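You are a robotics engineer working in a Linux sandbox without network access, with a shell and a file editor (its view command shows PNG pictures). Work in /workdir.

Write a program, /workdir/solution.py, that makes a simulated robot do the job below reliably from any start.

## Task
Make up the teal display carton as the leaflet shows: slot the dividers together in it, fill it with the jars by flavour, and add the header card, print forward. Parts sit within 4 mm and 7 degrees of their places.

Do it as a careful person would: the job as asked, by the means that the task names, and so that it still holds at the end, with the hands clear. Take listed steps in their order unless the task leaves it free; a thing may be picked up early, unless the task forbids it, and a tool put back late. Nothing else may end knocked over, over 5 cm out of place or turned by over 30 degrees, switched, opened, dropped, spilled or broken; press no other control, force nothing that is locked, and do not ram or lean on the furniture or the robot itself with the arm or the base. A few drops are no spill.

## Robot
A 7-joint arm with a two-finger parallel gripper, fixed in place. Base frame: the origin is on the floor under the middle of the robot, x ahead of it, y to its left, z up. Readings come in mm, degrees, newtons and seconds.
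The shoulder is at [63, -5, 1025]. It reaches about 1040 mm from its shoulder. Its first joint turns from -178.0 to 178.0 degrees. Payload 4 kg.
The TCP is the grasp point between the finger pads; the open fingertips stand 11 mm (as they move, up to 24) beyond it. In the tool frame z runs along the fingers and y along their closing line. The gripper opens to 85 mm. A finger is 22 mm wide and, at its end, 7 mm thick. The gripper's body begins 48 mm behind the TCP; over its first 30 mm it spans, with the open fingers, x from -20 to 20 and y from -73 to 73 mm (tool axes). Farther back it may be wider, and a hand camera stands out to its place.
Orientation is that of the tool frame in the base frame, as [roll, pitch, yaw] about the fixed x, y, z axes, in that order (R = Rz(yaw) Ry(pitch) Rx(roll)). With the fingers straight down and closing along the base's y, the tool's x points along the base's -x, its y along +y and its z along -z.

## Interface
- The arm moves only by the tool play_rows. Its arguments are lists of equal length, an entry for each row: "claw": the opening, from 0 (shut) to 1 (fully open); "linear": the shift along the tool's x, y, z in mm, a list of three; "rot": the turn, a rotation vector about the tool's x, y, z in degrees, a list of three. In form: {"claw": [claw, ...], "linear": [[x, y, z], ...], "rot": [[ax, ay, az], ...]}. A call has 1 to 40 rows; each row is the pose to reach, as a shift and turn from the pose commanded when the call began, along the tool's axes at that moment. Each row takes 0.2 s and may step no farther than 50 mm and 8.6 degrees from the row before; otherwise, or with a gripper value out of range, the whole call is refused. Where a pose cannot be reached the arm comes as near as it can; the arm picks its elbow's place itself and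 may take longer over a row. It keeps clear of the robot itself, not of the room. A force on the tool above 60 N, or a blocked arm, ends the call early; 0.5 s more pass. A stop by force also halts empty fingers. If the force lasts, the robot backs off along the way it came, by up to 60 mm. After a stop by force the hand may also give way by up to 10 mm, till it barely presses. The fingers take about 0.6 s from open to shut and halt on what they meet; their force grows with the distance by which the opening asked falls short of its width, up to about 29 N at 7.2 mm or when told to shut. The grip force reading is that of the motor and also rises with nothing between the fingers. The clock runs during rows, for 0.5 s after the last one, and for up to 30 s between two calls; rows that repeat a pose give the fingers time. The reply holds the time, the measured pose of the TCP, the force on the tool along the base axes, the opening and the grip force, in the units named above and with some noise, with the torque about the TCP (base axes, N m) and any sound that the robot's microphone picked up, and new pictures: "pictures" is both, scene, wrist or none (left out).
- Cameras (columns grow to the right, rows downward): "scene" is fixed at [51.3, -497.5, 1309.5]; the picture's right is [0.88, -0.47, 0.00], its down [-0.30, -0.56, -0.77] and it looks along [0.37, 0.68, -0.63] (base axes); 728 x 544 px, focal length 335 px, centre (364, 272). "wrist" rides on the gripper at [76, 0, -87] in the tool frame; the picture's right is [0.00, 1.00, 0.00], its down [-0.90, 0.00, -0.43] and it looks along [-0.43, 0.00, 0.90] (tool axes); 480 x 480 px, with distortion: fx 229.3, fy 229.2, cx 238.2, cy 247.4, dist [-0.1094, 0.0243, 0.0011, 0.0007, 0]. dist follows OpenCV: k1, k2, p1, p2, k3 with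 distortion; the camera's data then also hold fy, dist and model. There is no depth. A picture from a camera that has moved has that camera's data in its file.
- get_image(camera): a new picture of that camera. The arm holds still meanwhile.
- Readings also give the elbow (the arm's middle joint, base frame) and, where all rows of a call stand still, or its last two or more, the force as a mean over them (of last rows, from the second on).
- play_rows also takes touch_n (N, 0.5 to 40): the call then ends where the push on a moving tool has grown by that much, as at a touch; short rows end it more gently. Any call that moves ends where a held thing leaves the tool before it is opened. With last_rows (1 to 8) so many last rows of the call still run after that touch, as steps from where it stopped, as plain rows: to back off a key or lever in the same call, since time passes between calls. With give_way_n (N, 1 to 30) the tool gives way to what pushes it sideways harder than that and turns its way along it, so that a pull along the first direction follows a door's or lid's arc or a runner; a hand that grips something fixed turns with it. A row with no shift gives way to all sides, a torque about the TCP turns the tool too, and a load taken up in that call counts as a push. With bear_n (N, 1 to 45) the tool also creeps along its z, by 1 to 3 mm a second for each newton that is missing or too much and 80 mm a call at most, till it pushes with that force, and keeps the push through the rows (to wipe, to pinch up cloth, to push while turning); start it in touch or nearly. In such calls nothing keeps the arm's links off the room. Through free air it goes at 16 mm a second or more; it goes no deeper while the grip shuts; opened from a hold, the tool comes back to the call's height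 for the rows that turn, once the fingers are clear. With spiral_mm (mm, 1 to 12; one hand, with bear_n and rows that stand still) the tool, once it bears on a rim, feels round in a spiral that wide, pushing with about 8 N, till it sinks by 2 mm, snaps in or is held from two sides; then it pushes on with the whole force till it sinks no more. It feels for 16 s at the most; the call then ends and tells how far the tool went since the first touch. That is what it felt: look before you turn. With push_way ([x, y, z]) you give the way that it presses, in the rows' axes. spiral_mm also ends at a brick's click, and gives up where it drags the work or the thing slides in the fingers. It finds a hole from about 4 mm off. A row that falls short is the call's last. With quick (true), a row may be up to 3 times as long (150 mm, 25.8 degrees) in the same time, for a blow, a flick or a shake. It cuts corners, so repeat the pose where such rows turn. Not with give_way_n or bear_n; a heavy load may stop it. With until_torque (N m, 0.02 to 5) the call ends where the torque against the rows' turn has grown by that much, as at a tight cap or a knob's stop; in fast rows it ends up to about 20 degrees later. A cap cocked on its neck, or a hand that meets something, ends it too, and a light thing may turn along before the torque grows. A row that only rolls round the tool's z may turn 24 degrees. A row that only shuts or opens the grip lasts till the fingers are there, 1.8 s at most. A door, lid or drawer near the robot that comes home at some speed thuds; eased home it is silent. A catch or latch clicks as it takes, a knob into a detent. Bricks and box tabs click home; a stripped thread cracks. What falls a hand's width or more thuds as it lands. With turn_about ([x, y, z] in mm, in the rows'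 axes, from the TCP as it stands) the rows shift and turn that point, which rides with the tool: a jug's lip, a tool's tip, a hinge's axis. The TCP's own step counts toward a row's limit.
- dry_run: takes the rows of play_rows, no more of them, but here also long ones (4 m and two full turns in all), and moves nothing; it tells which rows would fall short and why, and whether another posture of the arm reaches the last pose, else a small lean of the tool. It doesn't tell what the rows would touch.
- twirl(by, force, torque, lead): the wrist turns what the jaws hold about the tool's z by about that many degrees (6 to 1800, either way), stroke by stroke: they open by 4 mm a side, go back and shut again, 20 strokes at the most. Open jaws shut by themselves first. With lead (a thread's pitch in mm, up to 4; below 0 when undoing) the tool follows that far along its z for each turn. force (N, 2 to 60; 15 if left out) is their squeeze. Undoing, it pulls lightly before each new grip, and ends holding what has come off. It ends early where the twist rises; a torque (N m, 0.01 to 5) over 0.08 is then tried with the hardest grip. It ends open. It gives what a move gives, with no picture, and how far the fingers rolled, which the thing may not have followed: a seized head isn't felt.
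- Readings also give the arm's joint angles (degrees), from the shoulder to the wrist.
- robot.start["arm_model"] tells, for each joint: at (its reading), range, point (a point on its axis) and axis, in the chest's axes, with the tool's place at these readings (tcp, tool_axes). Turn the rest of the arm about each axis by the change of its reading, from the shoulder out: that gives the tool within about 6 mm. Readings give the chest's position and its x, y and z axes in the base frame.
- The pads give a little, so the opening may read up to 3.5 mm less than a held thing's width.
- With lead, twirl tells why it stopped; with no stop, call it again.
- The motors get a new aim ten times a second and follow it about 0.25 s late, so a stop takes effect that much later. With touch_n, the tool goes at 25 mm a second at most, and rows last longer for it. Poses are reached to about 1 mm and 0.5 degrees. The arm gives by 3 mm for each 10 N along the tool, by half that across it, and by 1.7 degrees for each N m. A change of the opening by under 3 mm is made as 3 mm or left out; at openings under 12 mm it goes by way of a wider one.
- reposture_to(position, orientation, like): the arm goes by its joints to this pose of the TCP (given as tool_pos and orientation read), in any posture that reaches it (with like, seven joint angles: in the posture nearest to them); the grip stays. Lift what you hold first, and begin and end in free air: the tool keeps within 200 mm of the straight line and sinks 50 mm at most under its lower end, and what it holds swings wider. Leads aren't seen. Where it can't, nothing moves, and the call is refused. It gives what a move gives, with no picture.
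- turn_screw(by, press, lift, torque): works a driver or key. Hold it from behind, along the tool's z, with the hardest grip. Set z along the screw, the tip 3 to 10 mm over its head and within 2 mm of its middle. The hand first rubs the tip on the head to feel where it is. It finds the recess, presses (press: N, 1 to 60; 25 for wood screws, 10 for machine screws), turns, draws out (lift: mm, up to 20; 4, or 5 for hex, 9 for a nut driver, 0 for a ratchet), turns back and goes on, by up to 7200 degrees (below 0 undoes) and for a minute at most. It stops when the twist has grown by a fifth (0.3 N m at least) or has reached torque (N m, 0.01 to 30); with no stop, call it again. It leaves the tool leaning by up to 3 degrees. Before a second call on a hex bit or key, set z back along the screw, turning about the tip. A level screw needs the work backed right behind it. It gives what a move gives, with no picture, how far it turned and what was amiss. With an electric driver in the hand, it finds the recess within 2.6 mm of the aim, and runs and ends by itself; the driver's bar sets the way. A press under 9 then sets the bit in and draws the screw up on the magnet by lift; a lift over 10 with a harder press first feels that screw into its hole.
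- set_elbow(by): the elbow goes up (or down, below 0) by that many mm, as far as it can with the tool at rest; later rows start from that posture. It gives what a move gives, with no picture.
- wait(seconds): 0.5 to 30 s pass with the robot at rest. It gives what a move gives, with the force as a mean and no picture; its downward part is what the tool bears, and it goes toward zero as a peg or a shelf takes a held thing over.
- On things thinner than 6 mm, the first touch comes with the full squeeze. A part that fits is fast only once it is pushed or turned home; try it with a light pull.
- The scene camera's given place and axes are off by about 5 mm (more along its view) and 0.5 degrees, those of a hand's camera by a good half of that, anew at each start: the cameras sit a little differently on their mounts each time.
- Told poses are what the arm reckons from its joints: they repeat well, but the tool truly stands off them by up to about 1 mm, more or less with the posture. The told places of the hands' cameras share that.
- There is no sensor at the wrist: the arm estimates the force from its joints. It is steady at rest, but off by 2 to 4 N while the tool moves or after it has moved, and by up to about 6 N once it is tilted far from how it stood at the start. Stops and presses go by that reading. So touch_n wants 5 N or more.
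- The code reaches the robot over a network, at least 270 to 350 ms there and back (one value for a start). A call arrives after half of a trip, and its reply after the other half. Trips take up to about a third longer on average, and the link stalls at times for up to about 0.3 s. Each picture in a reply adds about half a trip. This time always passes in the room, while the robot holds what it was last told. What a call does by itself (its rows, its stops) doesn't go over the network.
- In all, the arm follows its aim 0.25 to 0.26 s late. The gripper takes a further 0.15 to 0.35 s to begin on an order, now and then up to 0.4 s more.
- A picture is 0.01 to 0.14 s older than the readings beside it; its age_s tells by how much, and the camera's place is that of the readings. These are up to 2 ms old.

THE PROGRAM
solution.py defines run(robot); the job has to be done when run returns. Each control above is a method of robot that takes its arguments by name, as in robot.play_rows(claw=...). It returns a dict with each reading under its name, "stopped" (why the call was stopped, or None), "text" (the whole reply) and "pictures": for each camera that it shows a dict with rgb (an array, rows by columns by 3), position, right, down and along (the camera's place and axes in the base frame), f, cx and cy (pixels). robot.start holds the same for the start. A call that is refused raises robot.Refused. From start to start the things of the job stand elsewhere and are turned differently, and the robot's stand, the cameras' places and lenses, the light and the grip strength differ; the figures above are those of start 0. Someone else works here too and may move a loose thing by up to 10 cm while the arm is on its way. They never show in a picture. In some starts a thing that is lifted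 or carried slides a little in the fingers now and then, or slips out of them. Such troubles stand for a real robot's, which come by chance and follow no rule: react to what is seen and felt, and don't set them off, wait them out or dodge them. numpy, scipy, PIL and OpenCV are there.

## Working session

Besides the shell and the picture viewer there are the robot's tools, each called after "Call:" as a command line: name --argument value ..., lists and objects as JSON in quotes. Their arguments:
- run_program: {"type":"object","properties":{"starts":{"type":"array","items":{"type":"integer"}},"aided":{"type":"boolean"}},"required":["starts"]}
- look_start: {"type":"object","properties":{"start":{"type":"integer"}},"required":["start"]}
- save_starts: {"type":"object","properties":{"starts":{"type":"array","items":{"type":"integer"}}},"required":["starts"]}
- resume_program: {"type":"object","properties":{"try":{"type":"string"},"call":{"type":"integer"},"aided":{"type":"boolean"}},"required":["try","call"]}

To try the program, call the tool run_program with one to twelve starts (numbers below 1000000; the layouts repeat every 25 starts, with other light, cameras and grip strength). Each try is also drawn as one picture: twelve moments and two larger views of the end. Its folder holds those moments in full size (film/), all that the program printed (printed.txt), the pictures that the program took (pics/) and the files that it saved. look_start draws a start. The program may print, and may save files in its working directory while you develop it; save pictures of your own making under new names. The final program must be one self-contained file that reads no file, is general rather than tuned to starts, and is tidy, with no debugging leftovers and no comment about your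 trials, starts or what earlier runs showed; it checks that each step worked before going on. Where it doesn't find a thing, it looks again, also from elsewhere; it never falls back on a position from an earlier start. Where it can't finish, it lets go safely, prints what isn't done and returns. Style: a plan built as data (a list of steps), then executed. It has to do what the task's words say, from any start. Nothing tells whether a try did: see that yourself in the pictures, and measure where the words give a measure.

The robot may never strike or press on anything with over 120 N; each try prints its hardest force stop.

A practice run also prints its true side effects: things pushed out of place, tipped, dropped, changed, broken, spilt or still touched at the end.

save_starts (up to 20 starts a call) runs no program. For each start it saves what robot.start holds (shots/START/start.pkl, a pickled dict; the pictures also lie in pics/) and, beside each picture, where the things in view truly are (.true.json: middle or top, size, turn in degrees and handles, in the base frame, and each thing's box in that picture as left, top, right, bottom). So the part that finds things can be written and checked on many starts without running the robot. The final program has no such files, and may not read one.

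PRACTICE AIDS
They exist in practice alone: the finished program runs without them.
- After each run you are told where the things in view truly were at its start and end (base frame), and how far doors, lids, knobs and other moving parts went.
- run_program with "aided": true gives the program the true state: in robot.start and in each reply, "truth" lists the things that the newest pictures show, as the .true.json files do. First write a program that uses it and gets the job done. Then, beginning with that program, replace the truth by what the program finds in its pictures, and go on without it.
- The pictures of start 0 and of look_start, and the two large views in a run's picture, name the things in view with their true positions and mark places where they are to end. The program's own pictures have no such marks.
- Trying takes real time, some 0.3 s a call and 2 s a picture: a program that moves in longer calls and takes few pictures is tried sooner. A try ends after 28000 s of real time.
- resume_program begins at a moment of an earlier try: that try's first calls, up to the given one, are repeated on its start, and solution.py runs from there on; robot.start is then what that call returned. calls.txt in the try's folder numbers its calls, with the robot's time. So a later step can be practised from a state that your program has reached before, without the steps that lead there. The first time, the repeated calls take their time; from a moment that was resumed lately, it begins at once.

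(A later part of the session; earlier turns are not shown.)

Call:
run_program --starts '[731,732,733,734,735,736,737,738,739,740,741,742]'

```text
start 731: the program ran to its end; ended at 1196 s after 271 calls; force stops 0; side effects: none; picture: runs/056_start731/film.png
truly, at the start (base frame, mm): display carton middle [607.0, -184.0, 767.0], turned 56.0 degrees; brown divider strip middle [700.0, 26.0, 771.0], turned -107.0 degrees; white divider strip middle [779.0, 3.0, 771.0], turned -107.0 degrees; brown divider strip middle [740.0, 14.0, 771.0], turned -107.0 degrees; white divider strip middle [818.0, -9.0, 771.0], turned -107.0 degrees; header card middle [856.0, -20.0, 821.0], turned -107.0 degrees; orange trial jar middle [707.0, 184.0, 782.0], turned 41.0 degrees; orange trial jar middle [466.0, -27.0, 782.0], turned -58.0 degrees; orange trial jar middle [422.0, -274.0, 782.0], turned 173.0 degrees; lemon trial jar middle [514.0, 38.0, 782.0], turned -142.0 degrees; lemon trial jar middle [295.0, -220.0, 782.0], turned 66.0 degrees; lemon trial jar middle [504.0, -349.0, 782.0], turned -147.0 degrees; guava trial jar middle [592.0, 104.0, 782.0], turned 103.0 degrees; guava trial jar middle [437.0, -119.0, 782.0], turned -57.0 degrees; guava trial jar middle [336.0, -153.0, 782.0], turned -35.0 degrees
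truly, at the end (base frame, mm): display carton middle [604.0, -183.0, 767.0], turned 56.0 degrees; brown divider strip middle [584.0, -170.0, 769.0], turned -124.0 degrees; white divider strip middle [591.0, -209.0, 769.0], turned 146.0 degrees; brown divider strip middle [630.0, -201.0, 769.0], turned -124.0 degrees; white divider strip middle [623.0, -162.0, 769.0], turned 146.0 degrees; header card middle [533.0, -134.0, 819.0], turned 56.0 degrees; orange trial jar middle [527.0, -200.0, 786.0], turned 24.0 degrees; orange trial jar middle [621.0, -263.0, 786.0], turned -146.0 degrees; orange trial jar middle [575.0, -232.0, 786.0], turned -125.0 degrees; lemon trial jar middle [607.0, -185.0, 786.0], turned -82.0 degrees; lemon trial jar middle [654.0, -216.0, 786.0], turned -154.0 degrees; lemon trial jar middle [560.0, -152.0, 786.0], turned -89.0 degrees; guava trial jar middle [592.0, -106.0, 786.0], turned 142.0 degrees; guava trial jar middle [638.0, -136.0, 786.0], turned -96.0 degrees; guava trial jar middle [686.0, -169.0, 786.0], turned -85.0 degrees; drink mix display leaflet middle [859.0, -259.0, 873.0], turned -138.0 degrees
Could not slot in the back brown divider: the brown card did not go in
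Could not slot in the front brown divider: the brown card did not go in
Could not slot in the front brown divider: the brown card did not go in
Could not slot in the front brown divider: the brown card did not go in
Could not put the guava jar in the back row: the guava jar is not where it was
The display is made up.

start 732: the program ran to its end; ended at 881 s after 200 calls; force stops 0; side effects: none; picture: runs/056_start732/film.png
truly, at the start (base frame, mm): display carton middle [716.0, -69.0, 767.0], turned 179.0 degrees; brown divider strip middle [619.0, 152.0, 771.0], turned -91.0 degrees; white divider strip middle [701.0, 151.0, 771.0], turned -91.0 degrees; brown divider strip middle [660.0, 152.0, 771.0], turned -91.0 degrees; white divider strip middle [742.0, 151.0, 771.0], turned -91.0 degrees; header card middle [781.0, 150.0, 821.0], turned -91.0 degrees; orange trial jar middle [592.0, 331.0, 782.0], turned 126.0 degrees; orange trial jar middle [505.0, -43.0, 782.0], turned 93.0 degrees; orange trial jar middle [630.0, -210.0, 782.0], turned 15.0 degrees; lemon trial jar middle [507.0, 45.0, 782.0], turned -23.0 degrees; lemon trial jar middle [527.0, -241.0, 782.0], turned 102.0 degrees; lemon trial jar middle [760.0, -222.0, 782.0], turned 10.0 degrees; guava trial jar middle [549.0, 161.0, 782.0], turned 13.0 degrees; guava trial jar middle [452.0, -116.0, 782.0], turned 105.0 degrees; guava trial jar middle [443.0, -208.0, 782.0], turned 176.0 degrees; slotted block middle [704.0, 151.0, 751.0], turned -91.0 degrees
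truly, at the end (base frame, mm): display carton middle [706.0, -72.0, 767.0], turned -179.0 degrees; brown divider strip middle [706.0, -97.0, 769.0], turned -179.0 degrees; white divider strip middle [734.0, -68.0, 769.0], turned 91.0 degrees; brown divider strip middle [705.0, -40.0, 769.0], turned -179.0 degrees; white divider strip middle [677.0, -69.0, 769.0], turned 91.0 degrees; header card middle [706.0, -159.0, 819.0], turned -179.0 degrees; orange trial jar middle [763.0, -125.0, 786.0], turned 89.0 degrees; orange trial jar middle [762.0, -11.0, 786.0], turned 102.0 degrees; orange trial jar middle [764.0, -69.0, 786.0], turned 3.0 degrees; lemon trial jar middle [706.0, -69.0, 786.0], turned -127.0 degrees; lemon trial jar middle [708.0, -126.0, 786.0], turned 146.0 degrees; lemon trial jar middle [705.0, -12.0, 786.0], turned -14.0 degrees; guava trial jar middle [650.0, -127.0, 786.0], turned 1.0 degrees; guava trial jar middle [649.0, -13.0, 786.0], turned 141.0 degrees; guava trial jar middle [650.0, -71.0, 786.0], turned 102.0 degrees; slotted block middle [686.0, 145.0, 751.0], turned -104.0 degrees
Could not slot in the right white divider: the white card is not where it was
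The display is made up.

start 733: the program ran to its end; ended at 948 s after 218 calls; force stops 0; side effects: none; picture: runs/056_start733/film.png
truly, at the start (base frame, mm): display carton middle [446.0, 536.0, 767.0], turned -33.0 degrees; brown divider strip middle [204.0, 643.0, 771.0], turned -56.0 degrees; white divider strip middle [272.0, 688.0, 771.0], turned -56.0 degrees; brown divider strip middle [238.0, 665.0, 771.0], turned -56.0 degrees; white divider strip middle [306.0, 711.0, 771.0], turned -56.0 degrees; header card middle [339.0, 732.0, 821.0], turned -56.0 degrees; orange trial jar middle [69.0, 676.0, 782.0], turned -24.0 degrees; orange trial jar middle [290.0, 380.0, 782.0], turned 30.0 degrees; orange trial jar middle [565.0, 355.0, 782.0], turned 45.0 degrees; lemon trial jar middle [222.0, 432.0, 782.0], turned 43.0 degrees; lemon trial jar middle [483.0, 311.0, 782.0], turned 13.0 degrees; lemon trial jar middle [621.0, 443.0, 782.0], turned -5.0 degrees; guava trial jar middle [162.0, 562.0, 782.0], turned 25.0 degrees; guava trial jar middle [385.0, 291.0, 782.0], turned 51.0 degrees; guava trial jar middle [441.0, 210.0, 782.0], turned 157.0 degrees
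truly, at the end (base frame, mm): display carton middle [442.0, 532.0, 767.0], turned -32.0 degrees; brown divider strip middle [456.0, 553.0, 769.0], turned 148.0 degrees; white divider strip middle [416.0, 543.0, 769.0], turned -122.0 degrees; brown divider strip middle [426.0, 503.0, 769.0], turned 148.0 degrees; white divider strip middle [465.0, 513.0, 769.0], turned -122.0 degrees; header card middle [489.0, 605.0, 819.0], turned -32.0 degrees; orange trial jar middle [424.0, 608.0, 786.0], turned -56.0 degrees; orange trial jar middle [362.0, 509.0, 786.0], turned -22.0 degrees; orange trial jar middle [394.0, 559.0, 786.0], turned 64.0 degrees; lemon trial jar middle [410.0, 479.0, 786.0], turned 125.0 degrees; lemon trial jar middle [442.0, 530.0, 786.0], turned 56.0 degrees; lemon trial jar middle [472.0, 577.0, 786.0], turned -40.0 degrees; guava trial jar middle [520.0, 545.0, 786.0], turned -80.0 degrees; guava trial jar middle [490.0, 498.0, 786.0], turned 164.0 degrees; guava trial jar middle [459.0, 448.0, 786.0], turned -69.0 degrees; drink mix display leaflet middle [618.0, 718.0, 873.0], turned -49.0 degrees
Could not slot in the back brown divider: the brown card did not go in
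The display is made up.

start 734: the program ran to its end; ended at 884 s after 207 calls; force stops 0; side effects: none; picture: runs/056_start734/film.png
truly, at the start (base frame, mm): display carton middle [614.0, -152.0, 767.0], turned -138.0 degrees; brown divider strip middle [692.0, 67.0, 771.0], turned -119.0 degrees; white divider strip middle [764.0, 28.0, 771.0], turned -119.0 degrees; brown divider strip middle [728.0, 47.0, 771.0], turned -119.0 degrees; white divider strip middle [800.0, 8.0, 771.0], turned -119.0 degrees; header card middle [834.0, -11.0, 821.0], turned -119.0 degrees; orange trial jar middle [692.0, 183.0, 782.0], turned -4.0 degrees; orange trial jar middle [454.0, -30.0, 782.0], turned 35.0 degrees; orange trial jar middle [493.0, -309.0, 782.0], turned 42.0 degrees; lemon trial jar middle [551.0, -5.0, 782.0], turned -29.0 degrees; lemon trial jar middle [391.0, -238.0, 782.0], turned 145.0 degrees; lemon trial jar middle [661.0, -325.0, 782.0], turned -137.0 degrees; guava trial jar middle [586.0, 70.0, 782.0], turned -36.0 degrees; guava trial jar middle [370.0, -123.0, 782.0], turned 20.0 degrees; guava trial jar middle [314.0, -196.0, 782.0], turned 155.0 degrees
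truly, at the end (base frame, mm): display carton middle [617.0, -148.0, 767.0], turned -139.0 degrees; brown divider strip middle [633.0, -168.0, 769.0], turned -140.0 degrees; white divider strip middle [637.0, -128.0, 769.0], turned 130.0 degrees; brown divider strip middle [597.0, -124.0, 769.0], turned -140.0 degrees; white divider strip middle [593.0, -164.0, 769.0], turned 130.0 degrees; header card middle [673.0, -214.0, 819.0], turned -140.0 degrees; orange trial jar middle [694.0, -151.0, 786.0], turned -37.0 degrees; orange trial jar middle [622.0, -65.0, 786.0], turned 93.0 degrees; orange trial jar middle [658.0, -109.0, 786.0], turned 80.0 degrees; lemon trial jar middle [614.0, -146.0, 786.0], turned 6.0 degrees; lemon trial jar middle [577.0, -102.0, 786.0], turned 106.0 degrees; lemon trial jar middle [653.0, -189.0, 786.0], turned -99.0 degrees; guava trial jar middle [608.0, -226.0, 786.0], turned -44.0 degrees; guava trial jar middle [570.0, -184.0, 786.0], turned -44.0 degrees; guava trial jar middle [534.0, -139.0, 786.0], turned 100.0 degrees; drink mix display leaflet middle [863.0, -335.0, 873.0], turned -135.0 degrees
Could not put the guava jar in the back row: the guava jar is not where it was
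Could not put the lemon jar in the front row: the lemon jar has slipped out of the fingers
The display is made up.

start 735: the program ran to its end; ended at 847 s after 192 calls; force stops 0; side effects: none; picture: runs/056_start735/film.png
truly, at the start (base frame, mm): display carton middle [604.0, -209.0, 767.0], turned 142.0 degrees; brown divider strip middle [764.0, 81.0, 771.0], turned -160.0 degrees; white divider strip middle [791.0, 3.0, 771.0], turned -160.0 degrees; brown divider strip middle [777.0, 42.0, 771.0], turned -160.0 degrees; white divider strip middle [805.0, -35.0, 771.0], turned -160.0 degrees; header card middle [818.0, -72.0, 821.0], turned -160.0 degrees; orange trial jar middle [619.0, 161.0, 782.0], turned -122.0 degrees; orange trial jar middle [483.0, -50.0, 782.0], turned 53.0 degrees; orange trial jar middle [475.0, -348.0, 782.0], turned 113.0 degrees; lemon trial jar middle [517.0, 14.0, 782.0], turned -42.0 degrees; lemon trial jar middle [403.0, -242.0, 782.0], turned 179.0 degrees; lemon trial jar middle [579.0, -393.0, 782.0], turned 137.0 degrees; guava trial jar middle [575.0, 84.0, 782.0], turned -36.0 degrees; guava trial jar middle [409.0, -114.0, 782.0], turned -52.0 degrees; guava trial jar middle [323.0, -130.0, 782.0], turned 139.0 degrees
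truly, at the end (base frame, mm): display carton middle [598.0, -203.0, 767.0], turned 142.0 degrees; brown divider strip middle [582.0, -222.0, 769.0], turned 142.0 degrees; white divider strip middle [623.0, -217.0, 769.0], turned -129.0 degrees; brown divider strip middle [618.0, -178.0, 769.0], turned 142.0 degrees; white divider strip middle [578.0, -182.0, 769.0], turned -128.0 degrees; header card middle [544.0, -270.0, 819.0], turned 141.0 degrees; orange trial jar middle [608.0, -279.0, 786.0], turned -165.0 degrees; orange trial jar middle [679.0, -190.0, 786.0], turned 5.0 degrees; orange trial jar middle [645.0, -235.0, 786.0], turned 157.0 degrees; lemon trial jar middle [601.0, -199.0, 786.0], turned -175.0 degrees; lemon trial jar middle [636.0, -155.0, 786.0], turned -164.0 degrees; lemon trial jar middle [565.0, -245.0, 786.0], turned 154.0 degrees; guava trial jar middle [519.0, -209.0, 786.0], turned -120.0 degrees; guava trial jar middle [555.0, -166.0, 786.0], turned -45.0 degrees; guava trial jar middle [591.0, -121.0, 786.0], turned 176.0 degrees; drink mix display leaflet middle [875.0, -309.0, 873.0], turned -130.0 degrees
Could not put the orange jar in the front row: the orange jar is not where it was
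The display is made up.

start 736: the program ran to its end; ended at 1207 s after 271 calls; force stops 0; side effects: none; picture: runs/056_start736/film.png
truly, at the start (base frame, mm): display carton middle [609.0, -184.0, 767.0], turned -138.0 degrees; brown divider strip middle [734.0, 3.0, 771.0], turned -144.0 degrees; white divider strip middle [782.0, -64.0, 771.0], turned -144.0 degrees; brown divider strip middle [758.0, -30.0, 771.0], turned -144.0 degrees; white divider strip middle [806.0, -97.0, 771.0], turned -144.0 degrees; header card middle [829.0, -129.0, 821.0], turned -144.0 degrees; orange trial jar middle [759.0, 116.0, 782.0], turned -62.0 degrees; orange trial jar middle [488.0, -42.0, 782.0], turned -50.0 degrees; orange trial jar middle [456.0, -329.0, 782.0], turned -43.0 degrees; lemon trial jar middle [526.0, 37.0, 782.0], turned -32.0 degrees; lemon trial jar middle [394.0, -281.0, 782.0], turned -67.0 degrees; lemon trial jar middle [535.0, -393.0, 782.0], turned 2.0 degrees; guava trial jar middle [637.0, 43.0, 782.0], turned -22.0 degrees; guava trial jar middle [350.0, -96.0, 782.0], turned -156.0 degrees; guava trial jar middle [306.0, -231.0, 782.0], turned 169.0 degrees; drink mix display leaflet middle [857.0, -337.0, 873.0], turned -141.0 degrees
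truly, at the end (base frame, mm): display carton middle [608.0, -181.0, 767.0], turned -138.0 degrees; brown divider strip middle [624.0, -200.0, 769.0], turned -138.0 degrees; white divider strip middle [627.0, -160.0, 769.0], turned 131.0 degrees; brown divider strip middle [587.0, -157.0, 769.0], turned -138.0 degrees; white divider strip middle [584.0, -198.0, 769.0], turned 131.0 degrees; header card middle [720.0, 21.0, 821.0], turned -155.0 degrees; orange trial jar middle [686.0, -184.0, 786.0], turned -91.0 degrees; orange trial jar middle [611.0, -98.0, 786.0], turned -111.0 degrees; orange trial jar middle [648.0, -141.0, 786.0], turned -44.0 degrees; lemon trial jar middle [605.0, -178.0, 786.0], turned 5.0 degrees; lemon trial jar middle [568.0, -135.0, 786.0], turned 29.0 degrees; lemon trial jar middle [644.0, -220.0, 786.0], turned 46.0 degrees; guava trial jar middle [601.0, -259.0, 786.0], turned -16.0 degrees; guava trial jar middle [526.0, -173.0, 786.0], turned 130.0 degrees; guava trial jar middle [563.0, -216.0, 786.0], turned 126.0 degrees; slotted block middle [748.0, -55.0, 751.0], turned -155.0 degrees
Could not add the header card, print forward: the header card sits askew in the fingers
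Could not add the header card, print forward: the header card has fallen where it cannot be picked up
Could not add the header card, print forward: the header card has fallen where it cannot be picked up
Could not add the header card, print forward: the header card is not where it was
Could not add the header card, print forward: the header card did not go in
Could not add the header card, print forward: the header card has fallen where it cannot be picked up
Could not add the header card, print forward: the header card has fallen where it cannot be picked up
Could not add the header card, print forward: the header card has fallen where it cannot be picked up
Could not add the header card, print forward: the header card has fallen where it cannot be picked up
Not done: add the header card, print forward; put the carton back; check the display

start 737: the program ran to its end; ended at 1037 s after 237 calls; force stops 0; side effects: none; picture: runs/056_start737/film.png
truly, at the start (base frame, mm): display carton middle [607.0, -102.0, 767.0], turned -47.0 degrees; brown divider strip middle [715.0, 89.0, 771.0], turned -109.0 degrees; white divider strip middle [793.0, 63.0, 771.0], turned -109.0 degrees; brown divider strip middle [754.0, 76.0, 771.0], turned -109.0 degrees; white divider strip middle [832.0, 49.0, 771.0], turned -109.0 degrees; header card middle [869.0, 37.0, 821.0], turned -109.0 degrees; orange trial jar middle [695.0, 257.0, 782.0], turned 149.0 degrees; orange trial jar middle [498.0, 6.0, 782.0], turned -50.0 degrees; orange trial jar middle [507.0, -217.0, 782.0], turned 179.0 degrees; lemon trial jar middle [549.0, 65.0, 782.0], turned -52.0 degrees; lemon trial jar middle [416.0, -163.0, 782.0], turned -60.0 degrees; lemon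 trial jar middle [565.0, -387.0, 782.0], turned 155.0 degrees; guava trial jar middle [592.0, 133.0, 782.0], turned -62.0 degrees; guava trial jar middle [438.0, -58.0, 782.0], turned -83.0 degrees; guava trial jar middle [355.0, -108.0, 782.0], turned 76.0 degrees; slotted block middle [796.0, 62.0, 751.0], turned -109.0 degrees
truly, at the end (base frame, mm): display carton middle [605.0, -104.0, 767.0], turned -44.0 degrees; brown divider strip middle [622.0, -87.0, 769.0], turned 136.0 degrees; white divider strip middle [582.0, -88.0, 769.0], turned -134.0 degrees; brown divider strip middle [583.0, -128.0, 769.0], turned 136.0 degrees; white divider strip middle [623.0, -127.0, 769.0], turned -133.0 degrees; header card middle [665.0, -43.0, 819.0], turned -44.0 degrees; orange trial jar middle [600.0, -27.0, 786.0], turned 123.0 degrees; orange trial jar middle [522.0, -109.0, 786.0], turned 31.0 degrees; orange trial jar middle [562.0, -69.0, 786.0], turned -97.0 degrees; lemon trial jar middle [602.0, -108.0, 786.0], turned -101.0 degrees; lemon trial jar middle [562.0, -149.0, 786.0], turned 32.0 degrees; lemon trial jar middle [642.0, -67.0, 786.0], turned -171.0 degrees; guava trial jar middle [682.0, -107.0, 786.0], turned -78.0 degrees; guava trial jar middle [643.0, -148.0, 786.0], turned -141.0 degrees; guava trial jar middle [604.0, -189.0, 786.0], turned -172.0 degrees; drink mix display leaflet middle [849.0, -254.0, 873.0], turned -137.0 degrees
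Could not slot in the front brown divider: the brown card did not go in
Could not slot in the front brown divider: the brown card did not go in
The display is made up.

start 738: the program ran to its end; ended at 832 s after 191 calls; force stops 0; side effects: none; picture: runs/056_start738/film.png
truly, at the start (base frame, mm): display carton middle [673.0, -154.0, 767.0], turned -135.0 degrees; brown divider strip middle [757.0, 122.0, 771.0], turned -159.0 degrees; white divider strip middle [787.0, 46.0, 771.0], turned -159.0 degrees; brown divider strip middle [772.0, 84.0, 771.0], turned -159.0 degrees; white divider strip middle [802.0, 8.0, 771.0], turned -159.0 degrees; header card middle [816.0, -29.0, 821.0], turned -159.0 degrees; orange trial jar middle [748.0, 240.0, 782.0], turned -135.0 degrees; orange trial jar middle [531.0, -25.0, 782.0], turned -56.0 degrees; orange trial jar middle [488.0, -273.0, 782.0], turned 171.0 degrees; lemon trial jar middle [574.0, 41.0, 782.0], turned 24.0 degrees; lemon trial jar middle [409.0, -195.0, 782.0], turned -77.0 degrees; lemon trial jar middle [596.0, -301.0, 782.0], turned -5.0 degrees; guava trial jar middle [626.0, 151.0, 782.0], turned -126.0 degrees; guava trial jar middle [460.0, -134.0, 782.0], turned -43.0 degrees; guava trial jar middle [353.0, -121.0, 782.0], turned -64.0 degrees
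truly, at the end (base frame, mm): display carton middle [671.0, -150.0, 767.0], turned -136.0 degrees; brown divider strip middle [688.0, -168.0, 769.0], turned -136.0 degrees; white divider strip middle [688.0, -128.0, 769.0], turned 135.0 degrees; brown divider strip middle [648.0, -128.0, 769.0], turned -136.0 degrees; white divider strip middle [648.0, -168.0, 769.0], turned 134.0 degrees; header card middle [730.0, -212.0, 819.0], turned -136.0 degrees; orange trial jar middle [748.0, -148.0, 786.0], turned -170.0 degrees; orange trial jar middle [669.0, -67.0, 786.0], turned -104.0 degrees; orange trial jar middle [709.0, -109.0, 786.0], turned 163.0 degrees; lemon trial jar middle [668.0, -148.0, 786.0], turned 43.0 degrees; lemon trial jar middle [628.0, -107.0, 786.0], turned -118.0 degrees; lemon trial jar middle [708.0, -188.0, 786.0], turned 32.0 degrees; guava trial jar middle [666.0, -228.0, 786.0], turned -139.0 degrees; guava trial jar middle [627.0, -188.0, 786.0], turned -83.0 degrees; guava trial jar middle [587.0, -146.0, 786.0], turned 46.0 degrees; drink mix display leaflet middle [812.0, -360.0, 873.0], turned -143.0 degrees
Could not set the header aside to make room for the hand: the hand did not get where it should
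The display is made up.

start 739: the program ran to its end; ended at 1005 s after 229 calls; force stops 0; side effects: none; picture: runs/056_start739/film.png
truly, at the start (base frame, mm): display carton middle [618.0, -184.0, 767.0], turned -47.0 degrees; brown divider strip middle [749.0, 38.0, 771.0], turned -150.0 degrees; white divider strip middle [790.0, -33.0, 771.0], turned -150.0 degrees; brown divider strip middle [769.0, 3.0, 771.0], turned -150.0 degrees; white divider strip middle [811.0, -68.0, 771.0], turned -150.0 degrees; header card middle [830.0, -102.0, 821.0], turned -150.0 degrees; orange trial jar middle [682.0, 114.0, 782.0], turned 126.0 degrees; orange trial jar middle [469.0, -30.0, 782.0], turned -37.0 degrees; orange trial jar middle [520.0, -303.0, 782.0], turned -48.0 degrees; lemon trial jar middle [556.0, 3.0, 782.0], turned -46.0 degrees; lemon trial jar middle [387.0, -223.0, 782.0], turned -10.0 degrees; lemon trial jar middle [471.0, -354.0, 782.0], turned 127.0 degrees; guava trial jar middle [625.0, 44.0, 782.0], turned -56.0 degrees; guava trial jar middle [458.0, -121.0, 782.0], turned -45.0 degrees; guava trial jar middle [371.0, -130.0, 782.0], turned 135.0 degrees; drink mix display leaflet middle [796.0, -426.0, 873.0], turned -138.0 degrees
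truly, at the end (base frame, mm): display carton middle [614.0, -186.0, 767.0], turned -45.0 degrees; brown divider strip middle [631.0, -168.0, 769.0], turned 135.0 degrees; white divider strip middle [591.0, -168.0, 769.0], turned -135.0 degrees; brown divider strip middle [590.0, -209.0, 769.0], turned 135.0 degrees; white divider strip middle [631.0, -209.0, 769.0], turned -135.0 degrees; header card middle [675.0, -126.0, 819.0], turned -46.0 degrees; orange trial jar middle [612.0, -108.0, 786.0], turned 108.0 degrees; orange trial jar middle [529.0, -188.0, 786.0], turned -90.0 degrees; orange trial jar middle [571.0, -148.0, 786.0], turned -11.0 degrees; lemon trial jar middle [612.0, -188.0, 786.0], turned -86.0 degrees; lemon trial jar middle [571.0, -229.0, 786.0], turned 89.0 degrees; lemon trial jar middle [651.0, -148.0, 786.0], turned 112.0 degrees; guava trial jar middle [692.0, -188.0, 786.0], turned -71.0 degrees; guava trial jar middle [652.0, -230.0, 786.0], turned 35.0 degrees; guava trial jar middle [611.0, -270.0, 786.0], turned 75.0 degrees; drink mix display leaflet middle [796.0, -426.0, 873.0], turned -138.0 degrees
Could not slot in the back brown divider: the brown card did not go in
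Could not slot in the back brown divider: the brown card did not go in
Could not slot in the front brown divider: the brown card did not go in
The display is made up.

start 740: the program ran to its end; ended at 902 s after 205 calls; force stops 0; side effects: none; picture: runs/056_start740/film.png
truly, at the start (base frame, mm): display carton middle [563.0, -170.0, 767.0], turned -124.0 degrees; brown divider strip middle [665.0, 82.0, 771.0], turned -130.0 degrees; white divider strip middle [728.0, 29.0, 771.0], turned -130.0 degrees; brown divider strip middle [696.0, 56.0, 771.0], turned -130.0 degrees; white divider strip middle [759.0, 3.0, 771.0], turned -130.0 degrees; header card middle [789.0, -22.0, 821.0], turned -130.0 degrees; orange trial jar middle [674.0, 201.0, 782.0], turned 178.0 degrees; orange trial jar middle [465.0, -16.0, 782.0], turned -53.0 degrees; orange trial jar middle [424.0, -263.0, 782.0], turned -54.0 degrees; lemon trial jar middle [492.0, 67.0, 782.0], turned -34.0 degrees; lemon trial jar middle [337.0, -179.0, 782.0], turned -163.0 degrees; lemon trial jar middle [514.0, -347.0, 782.0], turned 53.0 degrees; guava trial jar middle [590.0, 132.0, 782.0], turned 179.0 degrees; guava trial jar middle [384.0, -46.0, 782.0], turned -135.0 degrees; guava trial jar middle [301.0, -97.0, 782.0], turned -116.0 degrees
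truly, at the end (base frame, mm): display carton middle [560.0, -166.0, 767.0], turned -124.0 degrees; brown divider strip middle [581.0, -180.0, 769.0], turned -124.0 degrees; white divider strip middle [573.0, -141.0, 769.0], turned 146.0 degrees; brown divider strip middle [534.0, -148.0, 769.0], turned -124.0 degrees; white divider strip middle [541.0, -188.0, 769.0], turned 146.0 degrees; header card middle [631.0, -215.0, 819.0], turned -124.0 degrees; orange trial jar middle [635.0, -148.0, 786.0], turned 155.0 degrees; orange trial jar middle [542.0, -85.0, 786.0], turned -162.0 degrees; orange trial jar middle [589.0, -116.0, 786.0], turned -65.0 degrees; lemon trial jar middle [557.0, -164.0, 786.0], turned -83.0 degrees; lemon trial jar middle [509.0, -132.0, 786.0], turned 158.0 degrees; lemon trial jar middle [604.0, -196.0, 786.0], turned 112.0 degrees; guava trial jar middle [572.0, -243.0, 786.0], turned -174.0 degrees; guava trial jar middle [525.0, -211.0, 786.0], turned -35.0 degrees; guava trial jar middle [479.0, -179.0, 786.0], turned 5.0 degrees; drink mix display leaflet middle [801.0, -296.0, 873.0], turned -130.0 degrees
Could not slot in the right white divider: the white card is not where it was
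Could not put the orange jar in the middle row: the fingers did not shut on the orange jar
The display is made up.

start 741: the program ran to its end; ended at 905 s after 203 calls; force stops 0; side effects: none; picture: runs/056_start741/film.png
truly, at the start (base frame, mm): display carton middle [617.0, -200.0, 767.0], turned -135.0 degrees; brown divider strip middle [752.0, 107.0, 771.0], turned -167.0 degrees; white divider strip middle [770.0, 27.0, 771.0], turned -167.0 degrees; brown divider strip middle [761.0, 67.0, 771.0], turned -167.0 degrees; white divider strip middle [779.0, -13.0, 771.0], turned -167.0 degrees; header card middle [787.0, -51.0, 821.0], turned -167.0 degrees; orange trial jar middle [647.0, 170.0, 782.0], turned -93.0 degrees; orange trial jar middle [497.0, -57.0, 782.0], turned -49.0 degrees; orange trial jar middle [463.0, -341.0, 782.0], turned 15.0 degrees; lemon trial jar middle [571.0, -13.0, 782.0], turned -33.0 degrees; lemon trial jar middle [424.0, -262.0, 782.0], turned -71.0 degrees; lemon trial jar middle [579.0, -449.0, 782.0], turned 161.0 degrees; guava trial jar middle [576.0, 94.0, 782.0], turned -50.0 degrees; guava trial jar middle [398.0, -118.0, 782.0], turned -40.0 degrees; guava trial jar middle [345.0, -212.0, 782.0], turned 19.0 degrees
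truly, at the end (base frame, mm): display carton middle [611.0, -192.0, 767.0], turned -136.0 degrees; brown divider strip middle [628.0, -210.0, 769.0], turned -136.0 degrees; white divider strip middle [629.0, -170.0, 769.0], turned 133.0 degrees; brown divider strip middle [589.0, -169.0, 769.0], turned -136.0 degrees; white divider strip middle [588.0, -209.0, 769.0], turned 134.0 degrees; header card middle [669.0, -255.0, 819.0], turned -137.0 degrees; orange trial jar middle [688.0, -190.0, 786.0], turned -130.0 degrees; orange trial jar middle [610.0, -109.0, 786.0], turned 2.0 degrees; orange trial jar middle [649.0, -150.0, 786.0], turned 59.0 degrees; lemon trial jar middle [609.0, -189.0, 786.0], turned -5.0 degrees; lemon trial jar middle [568.0, -147.0, 786.0], turned 17.0 degrees; lemon trial jar middle [647.0, -229.0, 786.0], turned -153.0 degrees; guava trial jar middle [605.0, -269.0, 786.0], turned -74.0 degrees; guava trial jar middle [527.0, -186.0, 786.0], turned -102.0 degrees; guava trial jar middle [567.0, -228.0, 786.0], turned -22.0 degrees; drink mix display leaflet middle [844.0, -327.0, 873.0], turned -142.0 degrees
Could not slot in the back brown divider: the brown card did not go in
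The display is made up.

start 742: the program ran to its end; ended at 846 s after 193 calls; force stops 0; side effects: none; picture: runs/056_start742/film.png
truly, at the start (base frame, mm): display carton middle [596.0, -23.0, 767.0], turned -124.0 degrees; brown divider strip middle [712.0, 197.0, 771.0], turned -144.0 degrees; white divider strip middle [760.0, 130.0, 771.0], turned -144.0 degrees; brown divider strip middle [736.0, 164.0, 771.0], turned -144.0 degrees; white divider strip middle [784.0, 97.0, 771.0], turned -144.0 degrees; header card middle [807.0, 65.0, 821.0], turned -144.0 degrees; orange trial jar middle [701.0, 339.0, 782.0], turned 130.0 degrees; orange trial jar middle [488.0, 97.0, 782.0], turned -46.0 degrees; orange trial jar middle [467.0, -132.0, 782.0], turned -44.0 degrees; lemon trial jar middle [520.0, 175.0, 782.0], turned 163.0 degrees; lemon trial jar middle [417.0, -78.0, 782.0], turned -65.0 degrees; lemon trial jar middle [488.0, -227.0, 782.0], turned -78.0 degrees; guava trial jar middle [616.0, 205.0, 782.0], turned -54.0 degrees; guava trial jar middle [430.0, 43.0, 782.0], turned -61.0 degrees; guava trial jar middle [314.0, -52.0, 782.0], turned 153.0 degrees; drink mix display leaflet middle [739.0, -227.0, 873.0], turned -134.0 degrees
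truly, at the end (base frame, mm): display carton middle [587.0, -17.0, 767.0], turned -125.0 degrees; brown divider strip middle [608.0, -31.0, 769.0], turned -125.0 degrees; white divider strip middle [600.0, 9.0, 769.0], turned 146.0 degrees; brown divider strip middle [561.0, 2.0, 769.0], turned -125.0 degrees; white divider strip middle [568.0, -38.0, 769.0], turned 146.0 degrees; header card middle [657.0, -66.0, 819.0], turned -125.0 degrees; orange trial jar middle [662.0, 1.0, 786.0], turned 104.0 degrees; orange trial jar middle [616.0, 33.0, 786.0], turned -3.0 degrees; orange trial jar middle [570.0, 65.0, 786.0], turned 16.0 degrees; lemon trial jar middle [630.0, -47.0, 786.0], turned 122.0 degrees; lemon trial jar middle [536.0, 18.0, 786.0], turned -114.0 degrees; lemon trial jar middle [585.0, -14.0, 786.0], turned 2.0 degrees; guava trial jar middle [598.0, -93.0, 786.0], turned -36.0 degrees; guava trial jar middle [551.0, -61.0, 786.0], turned -130.0 degrees; guava trial jar middle [504.0, -30.0, 786.0], turned 174.0 degrees; drink mix display leaflet middle [739.0, -227.0, 873.0], turned -134.0 degrees
Could not slot in the right white divider: the white card is not where it was
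The display is made up.
```

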